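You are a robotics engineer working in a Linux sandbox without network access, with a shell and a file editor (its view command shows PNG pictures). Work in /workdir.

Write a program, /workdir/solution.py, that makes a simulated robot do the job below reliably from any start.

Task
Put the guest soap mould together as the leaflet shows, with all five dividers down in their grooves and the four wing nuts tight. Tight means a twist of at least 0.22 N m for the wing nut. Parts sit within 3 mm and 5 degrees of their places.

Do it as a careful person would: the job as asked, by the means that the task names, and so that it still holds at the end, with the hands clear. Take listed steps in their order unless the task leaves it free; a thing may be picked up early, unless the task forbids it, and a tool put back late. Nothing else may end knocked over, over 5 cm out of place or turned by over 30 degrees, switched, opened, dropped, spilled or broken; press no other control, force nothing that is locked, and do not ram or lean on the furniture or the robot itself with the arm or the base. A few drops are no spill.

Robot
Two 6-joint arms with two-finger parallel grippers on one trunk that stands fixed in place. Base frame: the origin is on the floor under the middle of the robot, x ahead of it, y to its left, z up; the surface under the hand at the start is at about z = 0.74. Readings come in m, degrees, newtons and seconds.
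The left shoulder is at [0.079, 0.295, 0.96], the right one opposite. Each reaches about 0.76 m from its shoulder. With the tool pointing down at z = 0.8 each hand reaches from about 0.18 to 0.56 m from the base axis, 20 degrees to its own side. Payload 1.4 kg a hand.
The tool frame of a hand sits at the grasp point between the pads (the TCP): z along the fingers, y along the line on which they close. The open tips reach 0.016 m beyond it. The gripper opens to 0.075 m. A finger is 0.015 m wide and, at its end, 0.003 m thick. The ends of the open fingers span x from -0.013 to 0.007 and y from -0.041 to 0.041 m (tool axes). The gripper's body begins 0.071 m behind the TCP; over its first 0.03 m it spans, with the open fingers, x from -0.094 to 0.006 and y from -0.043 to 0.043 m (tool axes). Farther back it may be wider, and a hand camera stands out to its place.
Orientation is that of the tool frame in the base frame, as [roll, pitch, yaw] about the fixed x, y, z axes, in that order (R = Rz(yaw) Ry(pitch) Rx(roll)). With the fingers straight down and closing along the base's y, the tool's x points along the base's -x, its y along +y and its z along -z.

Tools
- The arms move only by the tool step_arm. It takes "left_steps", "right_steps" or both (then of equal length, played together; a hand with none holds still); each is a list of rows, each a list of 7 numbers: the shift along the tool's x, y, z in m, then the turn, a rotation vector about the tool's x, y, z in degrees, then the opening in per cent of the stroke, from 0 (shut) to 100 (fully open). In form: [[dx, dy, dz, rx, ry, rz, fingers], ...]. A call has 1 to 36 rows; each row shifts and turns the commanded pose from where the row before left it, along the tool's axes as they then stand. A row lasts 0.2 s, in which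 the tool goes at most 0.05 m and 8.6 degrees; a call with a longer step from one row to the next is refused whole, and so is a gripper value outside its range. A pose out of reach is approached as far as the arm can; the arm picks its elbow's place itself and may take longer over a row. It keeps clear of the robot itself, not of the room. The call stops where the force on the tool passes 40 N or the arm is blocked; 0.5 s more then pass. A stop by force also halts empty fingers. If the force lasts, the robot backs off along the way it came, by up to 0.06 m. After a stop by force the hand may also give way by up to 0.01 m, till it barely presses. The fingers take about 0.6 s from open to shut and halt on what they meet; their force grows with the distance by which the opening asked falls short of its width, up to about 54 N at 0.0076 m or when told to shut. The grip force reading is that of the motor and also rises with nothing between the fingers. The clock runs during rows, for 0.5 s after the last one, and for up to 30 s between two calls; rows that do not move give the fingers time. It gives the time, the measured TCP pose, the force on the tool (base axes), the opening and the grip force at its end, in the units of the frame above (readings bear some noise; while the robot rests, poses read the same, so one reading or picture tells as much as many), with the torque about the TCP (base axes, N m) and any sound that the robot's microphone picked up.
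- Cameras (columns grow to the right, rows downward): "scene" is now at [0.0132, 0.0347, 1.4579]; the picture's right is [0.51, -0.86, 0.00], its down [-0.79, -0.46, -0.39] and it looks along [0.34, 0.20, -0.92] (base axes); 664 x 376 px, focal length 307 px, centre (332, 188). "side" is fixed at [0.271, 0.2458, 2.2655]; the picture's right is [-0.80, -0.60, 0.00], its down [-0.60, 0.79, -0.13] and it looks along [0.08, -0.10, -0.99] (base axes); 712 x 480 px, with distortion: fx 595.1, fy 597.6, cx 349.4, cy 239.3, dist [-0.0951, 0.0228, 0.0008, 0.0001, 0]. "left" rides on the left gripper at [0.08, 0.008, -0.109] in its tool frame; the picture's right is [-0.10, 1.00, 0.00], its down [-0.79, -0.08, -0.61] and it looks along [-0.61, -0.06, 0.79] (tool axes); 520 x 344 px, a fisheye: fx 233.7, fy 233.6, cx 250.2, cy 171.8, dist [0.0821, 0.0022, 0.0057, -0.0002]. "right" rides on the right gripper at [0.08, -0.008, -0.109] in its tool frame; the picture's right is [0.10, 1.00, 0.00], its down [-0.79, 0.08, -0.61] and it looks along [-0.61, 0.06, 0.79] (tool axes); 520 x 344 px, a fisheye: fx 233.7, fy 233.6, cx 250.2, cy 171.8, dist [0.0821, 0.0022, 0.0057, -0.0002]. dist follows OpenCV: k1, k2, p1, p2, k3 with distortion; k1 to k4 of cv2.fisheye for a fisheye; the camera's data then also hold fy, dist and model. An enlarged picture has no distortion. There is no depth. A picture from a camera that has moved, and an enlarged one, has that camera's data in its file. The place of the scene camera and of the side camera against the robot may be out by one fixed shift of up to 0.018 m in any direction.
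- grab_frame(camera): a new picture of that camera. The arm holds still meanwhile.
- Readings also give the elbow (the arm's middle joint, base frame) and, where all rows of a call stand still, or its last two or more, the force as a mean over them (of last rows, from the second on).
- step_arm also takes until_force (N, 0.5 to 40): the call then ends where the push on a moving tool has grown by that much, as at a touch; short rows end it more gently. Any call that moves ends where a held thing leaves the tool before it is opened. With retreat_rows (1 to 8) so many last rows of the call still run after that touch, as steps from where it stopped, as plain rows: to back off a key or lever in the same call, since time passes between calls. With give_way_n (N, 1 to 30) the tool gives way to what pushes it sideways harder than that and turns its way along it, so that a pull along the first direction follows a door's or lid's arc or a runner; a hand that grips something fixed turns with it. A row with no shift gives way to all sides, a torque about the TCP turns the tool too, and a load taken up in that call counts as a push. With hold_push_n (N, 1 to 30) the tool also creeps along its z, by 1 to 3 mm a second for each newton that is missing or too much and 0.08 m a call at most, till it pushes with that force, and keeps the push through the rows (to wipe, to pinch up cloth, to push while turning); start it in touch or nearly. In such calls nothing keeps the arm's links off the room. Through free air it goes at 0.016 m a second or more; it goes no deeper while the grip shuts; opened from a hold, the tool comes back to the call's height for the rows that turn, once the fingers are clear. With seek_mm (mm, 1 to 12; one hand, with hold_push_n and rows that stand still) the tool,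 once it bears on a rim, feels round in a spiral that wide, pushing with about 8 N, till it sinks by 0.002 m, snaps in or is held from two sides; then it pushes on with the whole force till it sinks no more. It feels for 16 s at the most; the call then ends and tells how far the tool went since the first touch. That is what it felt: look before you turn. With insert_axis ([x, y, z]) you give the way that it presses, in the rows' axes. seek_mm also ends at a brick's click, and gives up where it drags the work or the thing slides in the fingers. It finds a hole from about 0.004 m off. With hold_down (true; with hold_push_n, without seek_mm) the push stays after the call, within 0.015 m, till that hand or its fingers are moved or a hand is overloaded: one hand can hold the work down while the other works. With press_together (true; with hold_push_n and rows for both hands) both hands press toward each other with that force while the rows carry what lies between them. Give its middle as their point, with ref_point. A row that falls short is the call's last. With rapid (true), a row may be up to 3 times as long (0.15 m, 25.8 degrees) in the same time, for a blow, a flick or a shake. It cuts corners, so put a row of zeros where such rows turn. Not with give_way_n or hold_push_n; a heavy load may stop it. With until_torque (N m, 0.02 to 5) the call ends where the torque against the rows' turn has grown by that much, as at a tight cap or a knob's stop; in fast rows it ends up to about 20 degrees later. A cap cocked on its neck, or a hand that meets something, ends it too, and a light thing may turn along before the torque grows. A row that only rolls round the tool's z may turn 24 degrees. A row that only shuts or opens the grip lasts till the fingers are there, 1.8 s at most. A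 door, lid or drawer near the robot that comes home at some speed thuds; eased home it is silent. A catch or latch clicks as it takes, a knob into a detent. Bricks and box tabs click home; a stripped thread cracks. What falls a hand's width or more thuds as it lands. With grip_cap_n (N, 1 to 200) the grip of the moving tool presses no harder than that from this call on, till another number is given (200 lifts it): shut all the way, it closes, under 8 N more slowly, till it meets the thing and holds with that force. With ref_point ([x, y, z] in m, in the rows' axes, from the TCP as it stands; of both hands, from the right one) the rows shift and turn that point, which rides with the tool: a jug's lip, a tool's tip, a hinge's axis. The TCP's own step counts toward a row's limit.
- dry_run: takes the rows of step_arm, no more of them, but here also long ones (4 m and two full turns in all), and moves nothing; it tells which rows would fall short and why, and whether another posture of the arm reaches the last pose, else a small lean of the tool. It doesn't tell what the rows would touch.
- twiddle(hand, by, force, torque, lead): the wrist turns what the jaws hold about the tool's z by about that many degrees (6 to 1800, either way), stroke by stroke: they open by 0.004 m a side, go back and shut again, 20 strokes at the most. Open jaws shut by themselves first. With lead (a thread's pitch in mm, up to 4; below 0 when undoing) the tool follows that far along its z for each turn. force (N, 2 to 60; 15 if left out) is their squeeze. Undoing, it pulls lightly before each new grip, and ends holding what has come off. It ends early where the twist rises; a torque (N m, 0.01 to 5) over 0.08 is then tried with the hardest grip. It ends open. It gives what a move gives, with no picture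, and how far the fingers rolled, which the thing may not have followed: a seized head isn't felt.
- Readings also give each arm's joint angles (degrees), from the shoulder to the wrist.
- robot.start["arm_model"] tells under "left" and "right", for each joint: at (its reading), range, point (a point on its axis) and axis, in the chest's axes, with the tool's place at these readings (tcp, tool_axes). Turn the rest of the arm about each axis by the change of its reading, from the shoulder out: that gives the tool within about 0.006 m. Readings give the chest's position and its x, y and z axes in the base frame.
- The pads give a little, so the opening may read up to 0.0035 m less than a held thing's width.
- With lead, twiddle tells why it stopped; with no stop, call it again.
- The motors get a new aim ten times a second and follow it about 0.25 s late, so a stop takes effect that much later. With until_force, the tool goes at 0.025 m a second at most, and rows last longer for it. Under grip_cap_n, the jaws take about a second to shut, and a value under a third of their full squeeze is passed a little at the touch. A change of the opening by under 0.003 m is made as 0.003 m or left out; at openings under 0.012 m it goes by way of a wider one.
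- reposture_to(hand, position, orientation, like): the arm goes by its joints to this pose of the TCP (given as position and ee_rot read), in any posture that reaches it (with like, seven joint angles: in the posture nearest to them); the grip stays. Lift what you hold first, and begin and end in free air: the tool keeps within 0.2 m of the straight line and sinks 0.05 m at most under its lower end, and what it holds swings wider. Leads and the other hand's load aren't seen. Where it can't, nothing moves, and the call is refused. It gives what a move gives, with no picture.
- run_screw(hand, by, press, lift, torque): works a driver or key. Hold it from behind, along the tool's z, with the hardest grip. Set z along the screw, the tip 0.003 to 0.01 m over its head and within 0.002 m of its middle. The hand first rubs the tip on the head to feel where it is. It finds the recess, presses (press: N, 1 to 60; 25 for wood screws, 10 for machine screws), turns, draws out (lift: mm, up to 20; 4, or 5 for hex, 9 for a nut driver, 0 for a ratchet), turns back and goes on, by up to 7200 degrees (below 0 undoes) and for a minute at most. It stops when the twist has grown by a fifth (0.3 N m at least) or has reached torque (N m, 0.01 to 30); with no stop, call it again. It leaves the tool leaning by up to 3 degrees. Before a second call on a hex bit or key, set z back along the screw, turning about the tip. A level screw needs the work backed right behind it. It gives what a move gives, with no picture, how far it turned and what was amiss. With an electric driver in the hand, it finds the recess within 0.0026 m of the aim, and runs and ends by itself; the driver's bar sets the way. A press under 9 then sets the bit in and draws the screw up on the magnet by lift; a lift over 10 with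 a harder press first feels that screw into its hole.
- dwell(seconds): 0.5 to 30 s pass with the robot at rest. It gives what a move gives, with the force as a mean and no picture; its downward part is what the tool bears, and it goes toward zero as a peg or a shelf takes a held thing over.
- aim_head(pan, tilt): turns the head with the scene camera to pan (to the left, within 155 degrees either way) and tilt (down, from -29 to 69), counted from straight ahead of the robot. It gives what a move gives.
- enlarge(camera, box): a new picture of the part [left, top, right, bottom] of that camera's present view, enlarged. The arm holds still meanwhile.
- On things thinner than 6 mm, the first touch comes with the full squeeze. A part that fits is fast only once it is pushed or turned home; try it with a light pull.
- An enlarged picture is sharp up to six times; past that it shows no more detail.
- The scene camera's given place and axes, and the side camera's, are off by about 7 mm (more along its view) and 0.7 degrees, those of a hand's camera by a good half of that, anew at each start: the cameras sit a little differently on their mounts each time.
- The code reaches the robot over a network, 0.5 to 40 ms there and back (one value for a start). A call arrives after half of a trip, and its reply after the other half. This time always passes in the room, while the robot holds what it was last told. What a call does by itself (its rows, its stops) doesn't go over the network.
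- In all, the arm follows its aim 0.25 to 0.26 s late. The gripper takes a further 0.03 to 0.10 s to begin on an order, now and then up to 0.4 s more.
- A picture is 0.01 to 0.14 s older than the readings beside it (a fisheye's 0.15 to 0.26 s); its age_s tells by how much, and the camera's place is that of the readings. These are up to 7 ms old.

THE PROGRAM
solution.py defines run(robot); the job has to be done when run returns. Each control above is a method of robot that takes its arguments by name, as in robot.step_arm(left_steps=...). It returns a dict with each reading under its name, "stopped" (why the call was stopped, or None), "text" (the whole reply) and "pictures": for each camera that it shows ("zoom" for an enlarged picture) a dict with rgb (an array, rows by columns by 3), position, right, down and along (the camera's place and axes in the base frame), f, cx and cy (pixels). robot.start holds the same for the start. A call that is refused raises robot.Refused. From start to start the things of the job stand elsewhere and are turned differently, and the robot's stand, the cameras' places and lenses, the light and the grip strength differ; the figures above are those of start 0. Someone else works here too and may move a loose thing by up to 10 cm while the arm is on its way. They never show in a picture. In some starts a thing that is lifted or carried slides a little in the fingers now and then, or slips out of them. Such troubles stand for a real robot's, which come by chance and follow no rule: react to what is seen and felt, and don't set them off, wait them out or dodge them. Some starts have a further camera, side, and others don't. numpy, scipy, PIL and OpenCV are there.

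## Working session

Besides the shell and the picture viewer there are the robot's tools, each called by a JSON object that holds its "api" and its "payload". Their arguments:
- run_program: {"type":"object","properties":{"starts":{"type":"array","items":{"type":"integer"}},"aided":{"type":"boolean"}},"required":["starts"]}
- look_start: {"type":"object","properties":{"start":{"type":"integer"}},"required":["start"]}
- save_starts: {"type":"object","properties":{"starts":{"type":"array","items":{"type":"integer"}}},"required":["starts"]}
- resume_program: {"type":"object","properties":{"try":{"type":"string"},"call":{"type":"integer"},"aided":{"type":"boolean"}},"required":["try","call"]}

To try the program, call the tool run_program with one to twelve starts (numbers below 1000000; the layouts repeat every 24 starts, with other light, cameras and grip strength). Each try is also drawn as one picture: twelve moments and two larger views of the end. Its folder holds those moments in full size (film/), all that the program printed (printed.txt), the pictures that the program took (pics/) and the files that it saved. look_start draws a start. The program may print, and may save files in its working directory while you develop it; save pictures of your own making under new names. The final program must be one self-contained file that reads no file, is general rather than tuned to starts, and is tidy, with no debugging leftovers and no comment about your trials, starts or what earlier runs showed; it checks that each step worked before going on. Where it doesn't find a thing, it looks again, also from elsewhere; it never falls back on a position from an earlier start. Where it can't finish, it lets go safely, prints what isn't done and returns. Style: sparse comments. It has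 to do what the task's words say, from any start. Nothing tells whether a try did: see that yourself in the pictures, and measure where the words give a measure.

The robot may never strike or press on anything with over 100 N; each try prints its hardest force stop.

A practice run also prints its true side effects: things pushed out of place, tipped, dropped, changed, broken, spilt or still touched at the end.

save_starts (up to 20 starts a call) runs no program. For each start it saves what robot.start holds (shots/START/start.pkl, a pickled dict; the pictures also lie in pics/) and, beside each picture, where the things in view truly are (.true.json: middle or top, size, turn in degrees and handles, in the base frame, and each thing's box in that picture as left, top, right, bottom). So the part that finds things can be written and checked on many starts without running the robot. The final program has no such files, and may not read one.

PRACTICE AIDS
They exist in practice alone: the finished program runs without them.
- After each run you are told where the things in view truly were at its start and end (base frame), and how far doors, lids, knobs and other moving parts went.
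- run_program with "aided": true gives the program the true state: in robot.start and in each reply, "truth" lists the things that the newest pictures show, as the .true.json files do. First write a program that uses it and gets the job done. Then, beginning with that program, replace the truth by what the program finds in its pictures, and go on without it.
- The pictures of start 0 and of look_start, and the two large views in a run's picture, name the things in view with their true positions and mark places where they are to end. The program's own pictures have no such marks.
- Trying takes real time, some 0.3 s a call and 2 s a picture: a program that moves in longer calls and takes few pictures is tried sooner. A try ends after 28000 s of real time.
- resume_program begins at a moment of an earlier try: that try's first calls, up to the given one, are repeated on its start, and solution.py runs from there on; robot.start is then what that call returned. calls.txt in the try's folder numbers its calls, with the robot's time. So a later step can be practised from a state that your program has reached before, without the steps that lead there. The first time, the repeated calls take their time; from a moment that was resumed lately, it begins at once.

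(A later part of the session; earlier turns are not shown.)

{"api": "run_program", "payload": {"starts": [35,36,37,38,39,40,41,42], "aided": true}}

```text
start 35: the program ran to its end; ended at 1489 s after 707 calls; force stops 0; side effects: none; picture: runs/032_start35/film.png
truly, at the start (base frame, m): mould base middle [0.515, 0.081, 0.783], turned -86.0 degrees; long mould wall middle [0.42, 0.254, 0.761], turned 7.0 degrees; short mould wall middle [0.369, 0.366, 0.761], turned 123.0 degrees; clamp bar middle [0.264, 0.07, 0.747], turned -90.0 degrees; long mould wall middle [0.621, 0.32, 0.761], turned -179.0 degrees; short mould wall middle [0.547, 0.36, 0.761], turned -174.0 degrees; clamp bar middle [0.37, -0.005, 0.747], turned -103.0 degrees; long divider middle [0.528, -0.104, 0.771], turned 5.0 degrees; long divider middle [0.531, -0.138, 0.771], turned 5.0 degrees; short divider middle [0.534, -0.173, 0.771], turned 5.0 degrees; short divider middle [0.537, -0.208, 0.771], turned 5.0 degrees; short divider middle [0.54, -0.243, 0.771], turned 5.0 degrees; wing nut middle [0.311, -0.245, 0.749], turned 24.0 degrees; wing nut middle [0.307, -0.094, 0.749], turned -111.0 degrees; wing nut middle [0.319, -0.181, 0.749], turned 55.0 degrees; wing nut middle [0.366, -0.265, 0.749], turned -172.0 degrees
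truly, at the end (base frame, m): mould base middle [0.355, 0.076, 0.783], turned -87.0 degrees; long mould wall middle [0.282, 0.074, 0.781], turned -87.0 degrees; short mould wall middle [0.36, -0.015, 0.781], turned 2.0 degrees; clamp bar middle [0.36, -0.032, 0.809], turned 3.0 degrees; long mould wall middle [0.428, 0.079, 0.781], turned 93.0 degrees; short mould wall middle [0.351, 0.167, 0.781], turned -178.0 degrees; clamp bar middle [0.349, 0.184, 0.809], turned 2.0 degrees; long divider middle [0.334, 0.075, 0.785], turned 93.0 degrees; long divider middle [0.377, 0.077, 0.785], turned 93.0 degrees; short divider middle [0.358, 0.033, 0.785], turned 2.0 degrees; short divider middle [0.353, 0.119, 0.785], turned 2.0 degrees; short divider middle [0.355, 0.076, 0.785], turned 2.0 degrees; wing nut middle [0.422, 0.188, 0.826], turned -157.0 degrees; wing nut middle [0.278, 0.181, 0.826], turned 0.0 degrees; wing nut middle [0.432, -0.028, 0.826], turned 59.0 degrees; wing nut middle [0.288, -0.035, 0.826], turned -95.0 degrees

start 36: the program ran to its end; ended at 1672 s after 819 calls; force stops 0; side effects: none; picture: runs/032_start36/film.png
truly, at the start (base frame, m): mould base middle [0.501, 0.169, 0.783], turned -86.0 degrees; long mould wall middle [0.675, 0.475, 0.761], turned 175.0 degrees; short mould wall middle [0.339, 0.253, 0.761], turned -92.0 degrees; clamp bar middle [0.279, 0.164, 0.747], turned -96.0 degrees; long mould wall middle [0.561, 0.386, 0.761], turned -162.0 degrees; short mould wall middle [0.302, 0.526, 0.761], turned 56.0 degrees; clamp bar middle [0.353, 0.065, 0.747], turned 89.0 degrees; long divider middle [0.51, 0.005, 0.771], turned 0.0 degrees; long divider middle [0.51, -0.03, 0.771], turned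 0.0 degrees; short divider middle [0.51, -0.065, 0.771], turned 0.0 degrees; short divider middle [0.51, -0.1, 0.771], turned 0.0 degrees; short divider middle [0.51, -0.135, 0.771], turned 0.0 degrees; wing nut middle [0.418, -0.075, 0.749], turned -81.0 degrees; wing nut middle [0.29, -0.01, 0.749], turned -49.0 degrees; wing nut middle [0.665, -0.075, 0.749], turned -176.0 degrees; wing nut middle [0.395, -0.123, 0.749], turned -4.0 degrees
truly, at the end (base frame, m): mould base middle [0.35, 0.147, 0.783], turned -87.0 degrees; long mould wall middle [0.277, 0.142, 0.781], turned -87.0 degrees; short mould wall middle [0.345, 0.237, 0.781], turned -177.0 degrees; clamp bar middle [0.355, 0.038, 0.809], turned 3.0 degrees; long mould wall middle [0.422, 0.15, 0.781], turned 93.0 degrees; short mould wall middle [0.355, 0.055, 0.781], turned 3.0 degrees; clamp bar middle [0.343, 0.254, 0.809], turned -177.0 degrees; long divider middle [0.372, 0.147, 0.785], turned -87.0 degrees; long divider middle [0.329, 0.145, 0.785], turned -87.0 degrees; short divider middle [0.348, 0.19, 0.785], turned 3.0 degrees; short divider middle [0.353, 0.103, 0.785], turned 3.0 degrees; short divider middle [0.35, 0.146, 0.785], turned 3.0 degrees; wing nut middle [0.284, 0.035, 0.826], turned -84.0 degrees; wing nut middle [0.428, 0.043, 0.826], turned 3.0 degrees; wing nut middle [0.271, 0.251, 0.826], turned 25.0 degrees; wing nut middle [0.415, 0.259, 0.826], turned 47.0 degrees

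start 37: the program ran to its end; ended at 1611 s after 795 calls; force stops 0; side effects: none; picture: runs/032_start37/film.png
truly, at the start (base frame, m): mould base middle [0.53, 0.192, 0.783], turned -94.0 degrees; long mould wall middle [0.498, 0.362, 0.761], turned -174.0 degrees; short mould wall middle [0.544, 0.429, 0.761], turned -6.0 degrees; clamp bar middle [0.291, 0.169, 0.747], turned -88.0 degrees; long mould wall middle [0.636, 0.479, 0.761], turned 175.0 degrees; short mould wall middle [0.386, 0.52, 0.761], turned 7.0 degrees; clamp bar middle [0.355, 0.206, 0.747], turned -81.0 degrees; long divider middle [0.498, 0.008, 0.771], turned 2.0 degrees; long divider middle [0.499, -0.027, 0.771], turned 2.0 degrees; short divider middle [0.501, -0.062, 0.771], turned 2.0 degrees; short divider middle [0.502, -0.097, 0.771], turned 2.0 degrees; short divider middle [0.504, -0.131, 0.771], turned 2.0 degrees; wing nut middle [0.27, -0.033, 0.749], turned -148.0 degrees; wing nut middle [0.382, 0.092, 0.749], turned -1.0 degrees; wing nut middle [0.281, 0.031, 0.749], turned -29.0 degrees; wing nut middle [0.386, -0.089, 0.749], turned -180.0 degrees
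truly, at the end (base frame, m): mould base middle [0.347, 0.169, 0.783], turned -95.0 degrees; long mould wall middle [0.275, 0.175, 0.781], turned -95.0 degrees; short mould wall middle [0.356, 0.26, 0.781], turned 175.0 degrees; clamp bar middle [0.356, 0.277, 0.809], turned -5.0 degrees; long mould wall middle [0.42, 0.163, 0.781], turned 85.0 degrees; short mould wall middle [0.34, 0.078, 0.781], turned -5.0 degrees; clamp bar middle [0.339, 0.062, 0.809], turned -5.0 degrees; long divider middle [0.37, 0.167, 0.785], turned -95.0 degrees; long divider middle [0.327, 0.171, 0.785], turned -95.0 degrees; short divider middle [0.351, 0.212, 0.785], turned -5.0 degrees; short divider middle [0.348, 0.168, 0.785], turned -5.0 degrees; short divider middle [0.344, 0.126, 0.785], turned -5.0 degrees; wing nut middle [0.428, 0.271, 0.826], turned 32.0 degrees; wing nut middle [0.267, 0.068, 0.826], turned 99.0 degrees; wing nut middle [0.41, 0.056, 0.826], turned 5.0 degrees; wing nut middle [0.285, 0.283, 0.826], turned -136.0 degrees

start 38: the program ran to its end; ended at 1571 s after 748 calls; force stops 0; side effects: none; picture: runs/032_start38/film.png
truly, at the start (base frame, m): mould base middle [0.525, 0.015, 0.783], turned -93.0 degrees; long mould wall middle [0.481, 0.188, 0.761], turned -177.0 degrees; short mould wall middle [0.451, 0.427, 0.761], turned 34.0 degrees; clamp bar middle [0.293, -0.014, 0.747], turned -88.0 degrees; long mould wall middle [0.388, 0.28, 0.761], turned 11.0 degrees; short mould wall middle [0.632, 0.334, 0.761], turned 33.0 degrees; clamp bar middle [0.387, 0.041, 0.747], turned -88.0 degrees; long divider middle [0.537, -0.167, 0.771], turned -14.0 degrees; long divider middle [0.528, -0.201, 0.771], turned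 -14.0 degrees; short divider middle [0.52, -0.235, 0.771], turned -14.0 degrees; short divider middle [0.512, -0.269, 0.771], turned -14.0 degrees; short divider middle [0.504, -0.303, 0.771], turned -14.0 degrees; wing nut middle [0.341, -0.287, 0.749], turned -177.0 degrees; wing nut middle [0.291, -0.178, 0.749], turned 58.0 degrees; wing nut middle [0.315, -0.232, 0.749], turned -178.0 degrees; wing nut middle [0.344, -0.165, 0.749], turned 3.0 degrees
truly, at the end (base frame, m): mould base middle [0.364, 0.012, 0.783], turned -96.0 degrees; long mould wall middle [0.436, 0.005, 0.781], turned 84.0 degrees; short mould wall middle [0.356, -0.078, 0.781], turned -6.0 degrees; clamp bar middle [0.354, -0.095, 0.809], turned -6.0 degrees; long mould wall middle [0.293, 0.02, 0.781], turned -95.0 degrees; short mould wall middle [0.374, 0.103, 0.781], turned 174.0 degrees; clamp bar middle [0.376, 0.12, 0.809], turned -6.0 degrees; long divider middle [0.387, 0.01, 0.785], turned 84.0 degrees; long divider middle [0.344, 0.015, 0.785], turned 84.0 degrees; short divider middle [0.365, 0.012, 0.785], turned -6.0 degrees; short divider middle [0.361, -0.031, 0.785], turned -6.0 degrees; short divider middle [0.369, 0.055, 0.785], turned -6.0 degrees; wing nut middle [0.425, -0.103, 0.826], turned -117.0 degrees; wing nut middle [0.446, 0.112, 0.826], turned -167.0 degrees; wing nut middle [0.303, 0.126, 0.826], turned -82.0 degrees; wing nut middle [0.282, -0.089, 0.826], turned 86.0 degrees

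start 39: the program ran to its end; ended at 1136 s after 572 calls; force stops 0; side effects: none; picture: runs/032_start39/film.png
truly, at the start (base frame, m): mould base middle [0.565, 0.134, 0.783], turned -180.0 degrees; long mould wall middle [0.617, 0.39, 0.761], turned 3.0 degrees; short mould wall middle [0.441, 0.465, 0.761], turned 74.0 degrees; clamp bar middle [0.338, 0.131, 0.747], turned 91.0 degrees; long mould wall middle [0.333, 0.432, 0.761], turned -75.0 degrees; short mould wall middle [0.586, 0.457, 0.761], turned -152.0 degrees; clamp bar middle [0.405, 0.255, 0.747], turned -91.0 degrees; long divider middle [0.551, -0.009, 0.771], turned -10.0 degrees; long divider middle [0.545, -0.043, 0.771], turned -10.0 degrees; short divider middle [0.539, -0.078, 0.771], turned -10.0 degrees; short divider middle [0.533, -0.112, 0.771], turned -10.0 degrees; short divider middle [0.527, -0.147, 0.771], turned -10.0 degrees; wing nut middle [0.402, -0.113, 0.749], turned 15.0 degrees; wing nut middle [0.324, -0.116, 0.749], turned 44.0 degrees; wing nut middle [0.355, -0.019, 0.749], turned 91.0 degrees; wing nut middle [0.328, 0.256, 0.749], turned 76.0 degrees
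truly, at the end (base frame, m): mould base middle [0.47, 0.176, 0.783], turned 171.0 degrees; long mould wall middle [0.458, 0.106, 0.781], turned -8.0 degrees; short mould wall middle [0.379, 0.19, 0.781], turned -99.0 degrees; clamp bar middle [0.611, 0.138, 0.784], turned 32.0 degrees; long mould wall middle [0.48, 0.248, 0.781], turned 171.0 degrees; short mould wall middle [0.559, 0.163, 0.781], turned 81.0 degrees; clamp bar middle [0.363, 0.193, 0.809], turned 82.0 degrees; long divider middle [0.465, 0.156, 0.785], turned -9.0 degrees; long divider middle [0.472, 0.198, 0.785], turned -9.0 degrees; short divider middle [0.511, 0.17, 0.785], turned -99.0 degrees; short divider middle [0.426, 0.183, 0.785], turned 81.0 degrees; short divider middle [0.469, 0.177, 0.785], turned 81.0 degrees; wing nut middle [0.402, -0.113, 0.749], turned 15.0 degrees; wing nut middle [0.324, -0.116, 0.749], turned 44.0 degrees; wing nut middle [0.355, -0.019, 0.749], turned 91.0 degrees; wing nut middle [0.316, -0.049, 0.749], turned 120.0 degrees
Not done: 1 x clamp bar
Not done: 4 x wing nut

start 40: the program ran to its end; ended at 1542 s after 760 calls; force stops 0; side effects: none; picture: runs/032_start40/film.png
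truly, at the start (base frame, m): mould base middle [0.478, 0.064, 0.783], turned -94.0 degrees; long mould wall middle [0.427, 0.258, 0.761], turned 173.0 degrees; short mould wall middle [0.386, 0.446, 0.761], turned 39.0 degrees; clamp bar middle [0.25, 0.092, 0.747], turned -89.0 degrees; long mould wall middle [0.44, 0.323, 0.761], turned -172.0 degrees; short mould wall middle [0.229, 0.347, 0.761], turned 96.0 degrees; clamp bar middle [0.332, 0.077, 0.747], turned -85.0 degrees; long divider middle [0.457, -0.126, 0.771], turned 7.0 degrees; long divider middle [0.461, -0.161, 0.771], turned 7.0 degrees; short divider middle [0.465, -0.195, 0.771], turned 7.0 degrees; short divider middle [0.47, -0.23, 0.771], turned 7.0 degrees; short divider middle [0.474, -0.265, 0.771], turned 7.0 degrees; wing nut middle [0.291, -0.083, 0.749], turned -110.0 degrees; wing nut middle [0.267, -0.149, 0.749], turned 43.0 degrees; wing nut middle [0.25, -0.24, 0.749], turned 21.0 degrees; wing nut middle [0.363, -0.219, 0.749], turned 107.0 degrees
truly, at the end (base frame, m): mould base middle [0.382, 0.065, 0.783], turned -104.0 degrees; long mould wall middle [0.312, 0.082, 0.781], turned -104.0 degrees; short mould wall middle [0.362, -0.024, 0.781], turned -14.0 degrees; clamp bar middle [0.358, -0.04, 0.809], turned -13.0 degrees; long mould wall middle [0.453, 0.048, 0.781], turned 76.0 degrees; short mould wall middle [0.404, 0.153, 0.781], turned 166.0 degrees; clamp bar middle [0.408, 0.17, 0.809], turned -14.0 degrees; long divider middle [0.362, 0.07, 0.785], turned 77.0 degrees; long divider middle [0.404, 0.06, 0.785], turned 77.0 degrees; short divider middle [0.373, 0.023, 0.785], turned -14.0 degrees; short divider middle [0.383, 0.065, 0.785], turned -14.0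 degrees; short divider middle [0.392, 0.108, 0.785], turned -14.0 degrees; wing nut middle [0.338, 0.187, 0.826], turned 8.0 degrees; wing nut middle [0.478, 0.153, 0.826], turned -159.0 degrees; wing nut middle [0.427, -0.057, 0.826], turned 69.0 degrees; wing nut middle [0.287, -0.023, 0.826], turned 90.0 degrees

start 41: the program ran to its end; ended at 512 s after 242 calls; force stops 0; side effects: none; picture: runs/032_start41/film.png
truly, at the start (base frame, m): mould base middle [0.626, 0.081, 0.783], turned -82.0 degrees; long mould wall middle [0.561, 0.258, 0.761], turned 173.0 degrees; short mould wall middle [0.465, 0.363, 0.761], turned 180.0 degrees; clamp bar middle [0.381, 0.204, 0.747], turned -86.0 degrees; long mould wall middle [0.561, 0.32, 0.761], turned -178.0 degrees; short mould wall middle [0.533, 0.431, 0.761], turned -14.0 degrees; clamp bar middle [0.447, 0.127, 0.747], turned -86.0 degrees; long divider middle [0.557, -0.122, 0.771], turned 18.0 degrees; long divider middle [0.568, -0.155, 0.771], turned 18.0 degrees; short divider middle [0.579, -0.189, 0.771], turned 18.0 degrees; short divider middle [0.59, -0.222, 0.771], turned 18.0 degrees; short divider middle [0.601, -0.255, 0.771], turned 18.0 degrees; wing nut middle [0.401, -0.178, 0.749], turned 178.0 degrees; wing nut middle [0.441, -0.259, 0.749], turned 94.0 degrees; wing nut middle [0.403, -0.003, 0.749], turned 36.0 degrees; wing nut middle [0.387, -0.105, 0.749], turned -114.0 degrees
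truly, at the end (base frame, m): mould base middle [0.579, 0.054, 0.783], turned -98.0 degrees; long mould wall middle [0.508, 0.064, 0.781], turned -98.0 degrees; short mould wall middle [0.465, 0.363, 0.761], turned 180.0 degrees; clamp bar middle [0.393, 0.482, 0.747], turned 90.0 degrees; long mould wall middle [0.561, 0.32, 0.761], turned -178.0 degrees; short mould wall middle [0.533, 0.431, 0.761], turned -14.0 degrees; clamp bar middle [0.447, 0.127, 0.747], turned -86.0 degrees; long divider middle [0.557, -0.122, 0.771], turned 18.0 degrees; long divider middle [0.568, -0.155, 0.771], turned 18.0 degrees; short divider middle [0.579, -0.189, 0.771], turned 18.0 degrees; short divider middle [0.59, -0.222, 0.771], turned 18.0 degrees; short divider middle [0.601, -0.255, 0.771], turned 18.0 degrees; wing nut middle [0.401, -0.178, 0.749], turned 178.0 degrees; wing nut middle [0.441, -0.259, 0.749], turned 94.0 degrees; wing nut middle [0.389, -0.233, 0.749], turned 54.0 degrees; wing nut middle [0.394, 0.246, 0.749], turned -89.0 degrees
Not done: 1 x long wall
Not done: 2 x short wall
Not done: 2 x long divider
Not done: 3 x short divider
Not done: 2 x clamp bar
Not done: 4 x wing nut

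start 42: the program ran to its end; ended at 1743 s after 838 calls; force stops 0; side effects: none; picture: runs/032_start42/film.png
truly, at the start (base frame, m): mould base middle [0.598, 0.068, 0.783], turned -92.0 degrees; long mould wall middle [0.53, 0.233, 0.761], turned -175.0 degrees; short mould wall middle [0.373, 0.371, 0.761], turned -21.0 degrees; clamp bar middle [0.342, 0.099, 0.747], turned -85.0 degrees; long mould wall middle [0.61, 0.406, 0.761], turned 172.0 degrees; short mould wall middle [0.5, 0.293, 0.761], turned -178.0 degrees; clamp bar middle [0.43, 0.103, 0.747], turned 110.0 degrees; long divider middle [0.56, -0.095, 0.771], turned 0.0 degrees; long divider middle [0.56, -0.13, 0.771], turned 0.0 degrees; short divider middle [0.56, -0.165, 0.771], turned 0.0 degrees; short divider middle [0.56, -0.2, 0.771], turned 0.0 degrees; short divider middle [0.56, -0.235, 0.771], turned 0.0 degrees; wing nut middle [0.329, 0.22, 0.749], turned 100.0 degrees; wing nut middle [0.468, -0.054, 0.749], turned 68.0 degrees; wing nut middle [0.379, -0.227, 0.749], turned -10.0 degrees; wing nut middle [0.435, -0.273, 0.749], turned 28.0 degrees
truly, at the end (base frame, m): mould base middle [0.394, 0.064, 0.783], turned -95.0 degrees; long mould wall middle [0.467, 0.057, 0.781], turned 85.0 degrees; short mould wall middle [0.387, -0.027, 0.781], turned -5.0 degrees; clamp bar middle [0.384, -0.044, 0.809], turned -5.0 degrees; long mould wall middle [0.322, 0.071, 0.781], turned -95.0 degrees; short mould wall middle [0.403, 0.154, 0.781], turned 175.0 degrees; clamp bar middle [0.405, 0.171, 0.809], turned 175.0 degrees; long divider middle [0.416, 0.062, 0.785], turned 85.0 degrees; long divider middle [0.373, 0.066, 0.785], turned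 85.0 degrees; short divider middle [0.395, 0.064, 0.785], turned -5.0 degrees; short divider middle [0.398, 0.107, 0.785], turned -5.0 degrees; short divider middle [0.391, 0.021, 0.785], turned -5.0 degrees; wing nut middle [0.476, 0.165, 0.826], turned -163.0 degrees; wing nut middle [0.456, -0.05, 0.826], turned 69.0 degrees; wing nut middle [0.333, 0.178, 0.826], turned 17.0 degrees; wing nut middle [0.313, -0.037, 0.826], turned 88.0 degrees
```

```bash
cd /workdir; cat > dev/tr.sh <<'EOF'
for d in /workdir/runs/$1_start*; do echo "== ${d##*/} retries: $(grep -c 'TRUE-model\|  study' $d/log.txt) moves $(grep -c MOVE $d/log.txt)"; grep -n "TROUBLE\|SLID\|END\|Error\|  ! " $d/log.txt | cut -c1-150 | head -${2:-14}; done
EOF
bash dev/tr.sh 032
```

```text
== 032_start35 retries: 38 moves 18
585:1941  707 END {}
== 032_start36 retries: 46 moves 22
285:1006  372   SLID [ -2.56   0.   -12.64   0.     8.     0.  ]
369:1262  474   SLID [ -8.15  -0.   -12.14  -0.    12.    -0.  ]
663:2145  819 END {}
== 032_start37 retries: 44 moves 21
146: 746  228   SLID [ 1.25  0.   -5.98 -0.   -4.   -0.  ]
648:2100  795 END {}
== 032_start38 retries: 36 moves 19
356:1172  458   ! step_arm stopped in row 4 (right hand): the held thing left the tool; the commanded pose is now the measured one
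357:1172  458 TROUBLE the clamp bar slipped out
601:1936  748 END {}
== 032_start39 retries: 32 moves 17
61: 358   96 TROUBLE the base did not follow
246: 910  326   SLID [ 0.96  0.   -6.63 -0.    2.    0.  ]
402:1333  504   ! step_arm stopped in row 17 (left hand): the held thing left the tool; the commanded pose is now the measured one
403:1333  504 TROUBLE the clamp bar slipped out
411:1362  520 TROUBLE the clamp bar is not where it was
416:1420  533 TROUBLE no way to bring a clamp bar to its place
424:1476  546 TROUBLE the base is not where it was
432:1502  559 TROUBLE no way to bring a clamp bar to its place
441:1540  569 TROUBLE no way to bring a clamp bar to its place
442:1551  572 END {'bar': np.int64(1), 'nut': 4}
== 032_start40 retries: 44 moves 20
341:1196  422   ! step_arm stopped in row 7 (left hand): the held thing left the tool; the commanded pose is now the measured one
342:1196  422 TROUBLE the clamp bar slipped out
625:2043  760 END {}
== 032_start41 retries: 8 moves 10
95: 484  138 TROUBLE no way to bring a long wall to its place
104: 550  154 TROUBLE the short wall is not where it was
112: 597  171 TROUBLE the short wall is not where it was
120: 636  188 TROUBLE the short wall is not where it was
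128: 673  205 TROUBLE the short wall is not where it was
136: 708  222 TROUBLE the short wall is not where it was
144: 744  239 TROUBLE the short wall is not where it was
145: 751  242 END {'long': np.int64(1), 'short': 2, 'yellow': 2, 'blue': 3, 'bar': 2, 'nut': 4}
== 032_start42 retries: 48 moves 23
13: 229   40 TROUBLE the clamp bar is not where it was
58: 417  105   SLID [-3.36  0.   -2.57  0.   18.    0.  ]
99: 563  159   SLID [ 0.66  0.   -4.02 -0.   -2.   -0.  ]
164: 820  261   SLID [-1. -0.  3.  0.  0.  0.]
678:2227  838 END {}
```

```bash
cd /workdir; for s in 38 39 40; do grep -B12 -A5 "slipped out" runs/032_start$s/log.txt | grep "MOVE\|took\|  ! \|STOCK" | cut -c1-200; done; echo; sed -n '404,442p' runs/032_start39/log.txt | grep -v "checkpoint\|review rack" | cut -c1-170
```

```text
1154  448 MOVE bar>0 r c0.6 dx0 l-10
1171  457 took bar [-0.9   0.   -0.23  0.   -0.08 -0.  ] width 0.0291 49.5
1172  458   ! step_arm stopped in row 4 (right hand): the held thing left the tool; the commanded pose is now the measured one
1190  471 STOCK [] [('bar', [0.41, -0.264]), ('nut', [0.342, -0.281]), ('nut', [0.291, -0.172]), ('nut', [0.315, -0.226]), ('nut', [0.346, -0.16])]
1190  471 MOVE bar>0 r c0.8 dx0 l-18
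1318  494 MOVE bar>1 l c0.2 dx0 l-10
1328  502 took bar [ 0.55 -0.    0.05  0.   -0.05  0.  ] width 0.029 52.7
1333  504   ! step_arm stopped in row 17 (left hand): the held thing left the tool; the commanded pose is now the measured one
1349  517 STOCK [] [('bar', [0.572, 0.212]), ('nut', [0.313, -0.109]), ('nut', [0.344, -0.012]), ('nut', [0.306, -0.043]), ('nut', [0.391, -0.106])]
1349  517 MOVE bar>1 l c3.2 dx-10 l-18
1179  411 MOVE bar>1 l c0.6 dx0 l-10
1193  420 took bar [-0.98 -0.   -0.67  0.    0.01 -0.  ] width 0.0292 52.0
1196  422   ! step_arm stopped in row 7 (left hand): the held thing left the tool; the commanded pose is now the measured one
1214  435 STOCK [] [('bar', [0.271, 0.418]), ('bar', [0.469, 0.308]), ('nut', [0.245, -0.246]), ('nut', [0.319, -0.121]), ('nut', [0.262, -0.155]), ('nut', [0.358, -0.228])]
1214  435 MOVE bar>1 l c1.2 dx-10 l-18

1344  517   review base 0.6957903097696585
1349  517 STOCK [] [('bar', [0.572, 0.212]), ('nut', [0.313, -0.109]), ('nut', [0.344, -0.012]), ('nut', [0.306, -0.043]), ('nut', [0.391, -0.106])]
1349  517 MOVE bar>1 l c3.2 dx-10 l-18
1362  520   . fit91 l [-1.9 -0.6 -1.   0.5 -0.1 -1.3] ba:0.24/51 ye:0.47/47 ye:0.12/6 bl:0.27/15 bl:0.00/0 bl:0.11/4 lo:0.35/38 lo:0.49/40 sh:0.00/0 sh:0.24/14 ba:0.04/4 
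1362  520   spot 0.31/36 across 0.05/2 False
1362  520 TROUBLE the clamp bar is not where it was
1412  533   review base 0.19892058596761758
1419  533 STOCK [] [('bar', [0.617, 0.177]), ('nut', [0.314, -0.11]), ('nut', [0.346, -0.015]), ('nut', [0.307, -0.045]), ('nut', [0.392, -0.108])]
1420  533 TROUBLE no way to bring a clamp bar to its place
1438  543   review base 0.6875945537065052
1444  543 STOCK [] [('bar', [0.617, 0.177]), ('nut', [0.312, -0.114]), ('nut', [0.345, -0.018]), ('nut', [0.306, -0.047]), ('nut', [0.391, -0.111])]
1455  543 PLACE [-45.52  33.59  -0.34   0.13   0.16   0.  ]
1476  546   . fit92 l [-0.2 -0.1 -0.2  0.   0.  -0. ] ye:1.00/42 ye:0.95/39 bl:0.72/53 lo:0.60/32 lo:0.88/53 sh:0.59/36 ba:0.00/0
1476  546   spot 0.00/0 across 0.46/24 False
1476  546 TROUBLE the base is not where it was
1488  559   review base 0.7163498098859316
1492  559 STOCK [] [('bar', [0.646, 0.156]), ('nut', [0.311, -0.114]), ('nut', [0.343, -0.016]), ('nut', [0.304, -0.046]), ('nut', [0.39, -0.111])]
1498  559 base [ 43.63 -31.44   0.54  -0.13  -0.17  -0.1 ]
1502  559 TROUBLE no way to bring a clamp bar to its place
1514  569   review base 0.7188449848024316
1518  569 STOCK [] [('bar', [0.646, 0.156]), ('nut', [0.311, -0.113]), ('nut', [0.343, -0.016]), ('nut', [0.304, -0.046]), ('nut', [0.39, -0.111])]
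1529  569 PLACE [-45.57  33.53  -0.33   0.13   0.17   0.  ]
1534  569 base [ 45.56 -33.53   0.54  -0.13  -0.17  -0.  ]
1540  569 TROUBLE no way to bring a clamp bar to its place
1551  572 END {'bar': np.int64(1), 'nut': 4}
```

```bash
cd /workdir; sed -n '1,112p' runs/032_start41/log.txt | grep "MOVE\|PLACE\|TROUBLE\|dragged\|base\|STOCK\|spot\|fit2[0-9]" | cut -c1-200 | tail -42
```

```text
  69   12 STOCK [] [('long', [0.561, 0.253]), ('long', [0.562, 0.315]), ('short', [0.466, 0.358]), ('short', [0.533, 0.426]), ('bar', [0.382, 0.199]), ('bar', [0.448, 0.121]), ('nut', [0.404, -0.009])
 157   24 PLACE [-13.36 193.71   0.08   0.03   0.   -10.  ]
 162   24 MOVE bar RELAY l c3.6 dx10 l-10
 179   27   spot 0.88/120 across 0.88/61 False
 183   30   spot 0.85/115 across 0.87/60 False
 217   42 MOVE nut RELAY r c3.6 dx0 l-12
 262   59   spot nut 0.77/154
 268   63   spot nut 0.87/196
 301   76 MOVE nut RELAY l c4.0 dx0 l-20
 317   81   spot nut 0.93/207
 323   85   spot nut 0.86/193
 376  101   . fit20 r [-1.9  0.5  0.3 -0.1 -0.4 -0.1] ba:0.90/322 ba:0.98/43 ra:0.90/19 ye:0.84/72 ye:0.86/76 bl:0.92/33 bl:0.83/24 bl:0.83/19
 376  101   spot 0.90/322 across 0.63/180 False
 384  106 dragged [-89.21 -11.89   0.03] [-79.43  -5.94   2.43] width 0.0051 force [ 5.34  2.03 -2.28]
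 394  111   . fit21 r [ 1.3 -0.9  1.7  0.1  0.3 -0. ] ba:0.95/398 ba:0.99/147 ra:0.91/39 ye:0.73/77 ye:0.78/98 bl:0.62/34 bl:0.82/28 bl:0.73/32
 394  111    base off model [-5.63 -5.85  0.04 -0.04  0.04 -2.78] 0.9498806682577565
 412  111 base [  17.72 -141.73    0.04   -0.04    0.04   -5.64]
 423  111 MOVE long>1 l c0.8 dx0 l-10
 439  115   . fit22 l [ 0.8 -0.1 -1.1  0.  -0.1  0.1] ba:0.96/299 lo:0.73/134 lo:0.62/128 sh:1.00/44 sh:0.99/85 ba:0.92/46
 439  115   spot 0.73/134 across 0.76/54 0.9151664
 443  118   . fit23 l [-0.3  0.1 -0.4 -0.  -0.   0. ] ba:0.99/277 lo:0.75/138 lo:0.67/129 sh:1.00/48 sh:0.97/78 ba:0.88/37
 443  118   spot 0.75/138 across 0.74/50 0.89264154
 461  125   . fit24 l [-0.1  1.3  0.3 -0.3 -0.2  0. ] ba:0.99/106 lo:0.62/90 ba:0.84/146
 482  138   . fit25 l [ 0.5 -0.6  1.4 -0.2 -0.2 -0.1] ba:0.96/141 lo:0.80/147 ba:0.97/128
 483  138   . fit26 l [ 0.   0.   0.1  0.  -0.  -0. ] ba:0.96/141 lo:0.80/148 ba:0.97/128
 484  138 TROUBLE no way to bring a long wall to its place
 499  151   review base 0.9586330935251799
 511  151 STOCK [] [('long', [0.562, 0.315]), ('short', [0.466, 0.358]), ('short', [0.515, 0.005]), ('bar', [0.394, 0.478]), ('bar', [0.448, 0.121]), ('nut', [0.389, -0.239]), ('nut', [0.394, 0.242]),
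 529  151 PLACE [-38.57 136.06  -0.03   0.03  -0.03  10.  ]
 534  151 MOVE short RELAY l c9.3 dx12 l-10 tip-28/0
 550  154   . fit27 l [ 1.   0.2  0.3 -0.   0.   0.2] ba:0.88/120 lo:0.93/115 ra:0.83/30 ye:0.77/49 ye:0.49/27 ba:0.90/72
 550  154   spot 0.67/2 across 0.00/0 0.0
 550  154 TROUBLE the short wall is not where it was
 564  167   review base 0.9142857142857143
 583  167 STOCK [] [('long', [0.562, 0.315]), ('short', [0.466, 0.358]), ('short', [0.514, 0.005]), ('bar', [0.394, 0.478]), ('bar', [0.448, 0.121]), ('nut', [0.388, -0.24]), ('nut', [0.394, 0.242]), 
 586  167 MOVE short RELAY l c9.6 dx0 l-18 tip-28/0
 597  171   . fit28 l [ 0.2 -0.5  0.2  0.  -0.1  0.2] ba:0.92/121 lo:0.93/106 ra:0.73/33 ye:0.82/54 ye:0.75/48 bl:0.32/6 ba:0.70/47
 597  171   spot 0.50/2 across 0.00/0 0.0
 597  171 TROUBLE the short wall is not where it was
```

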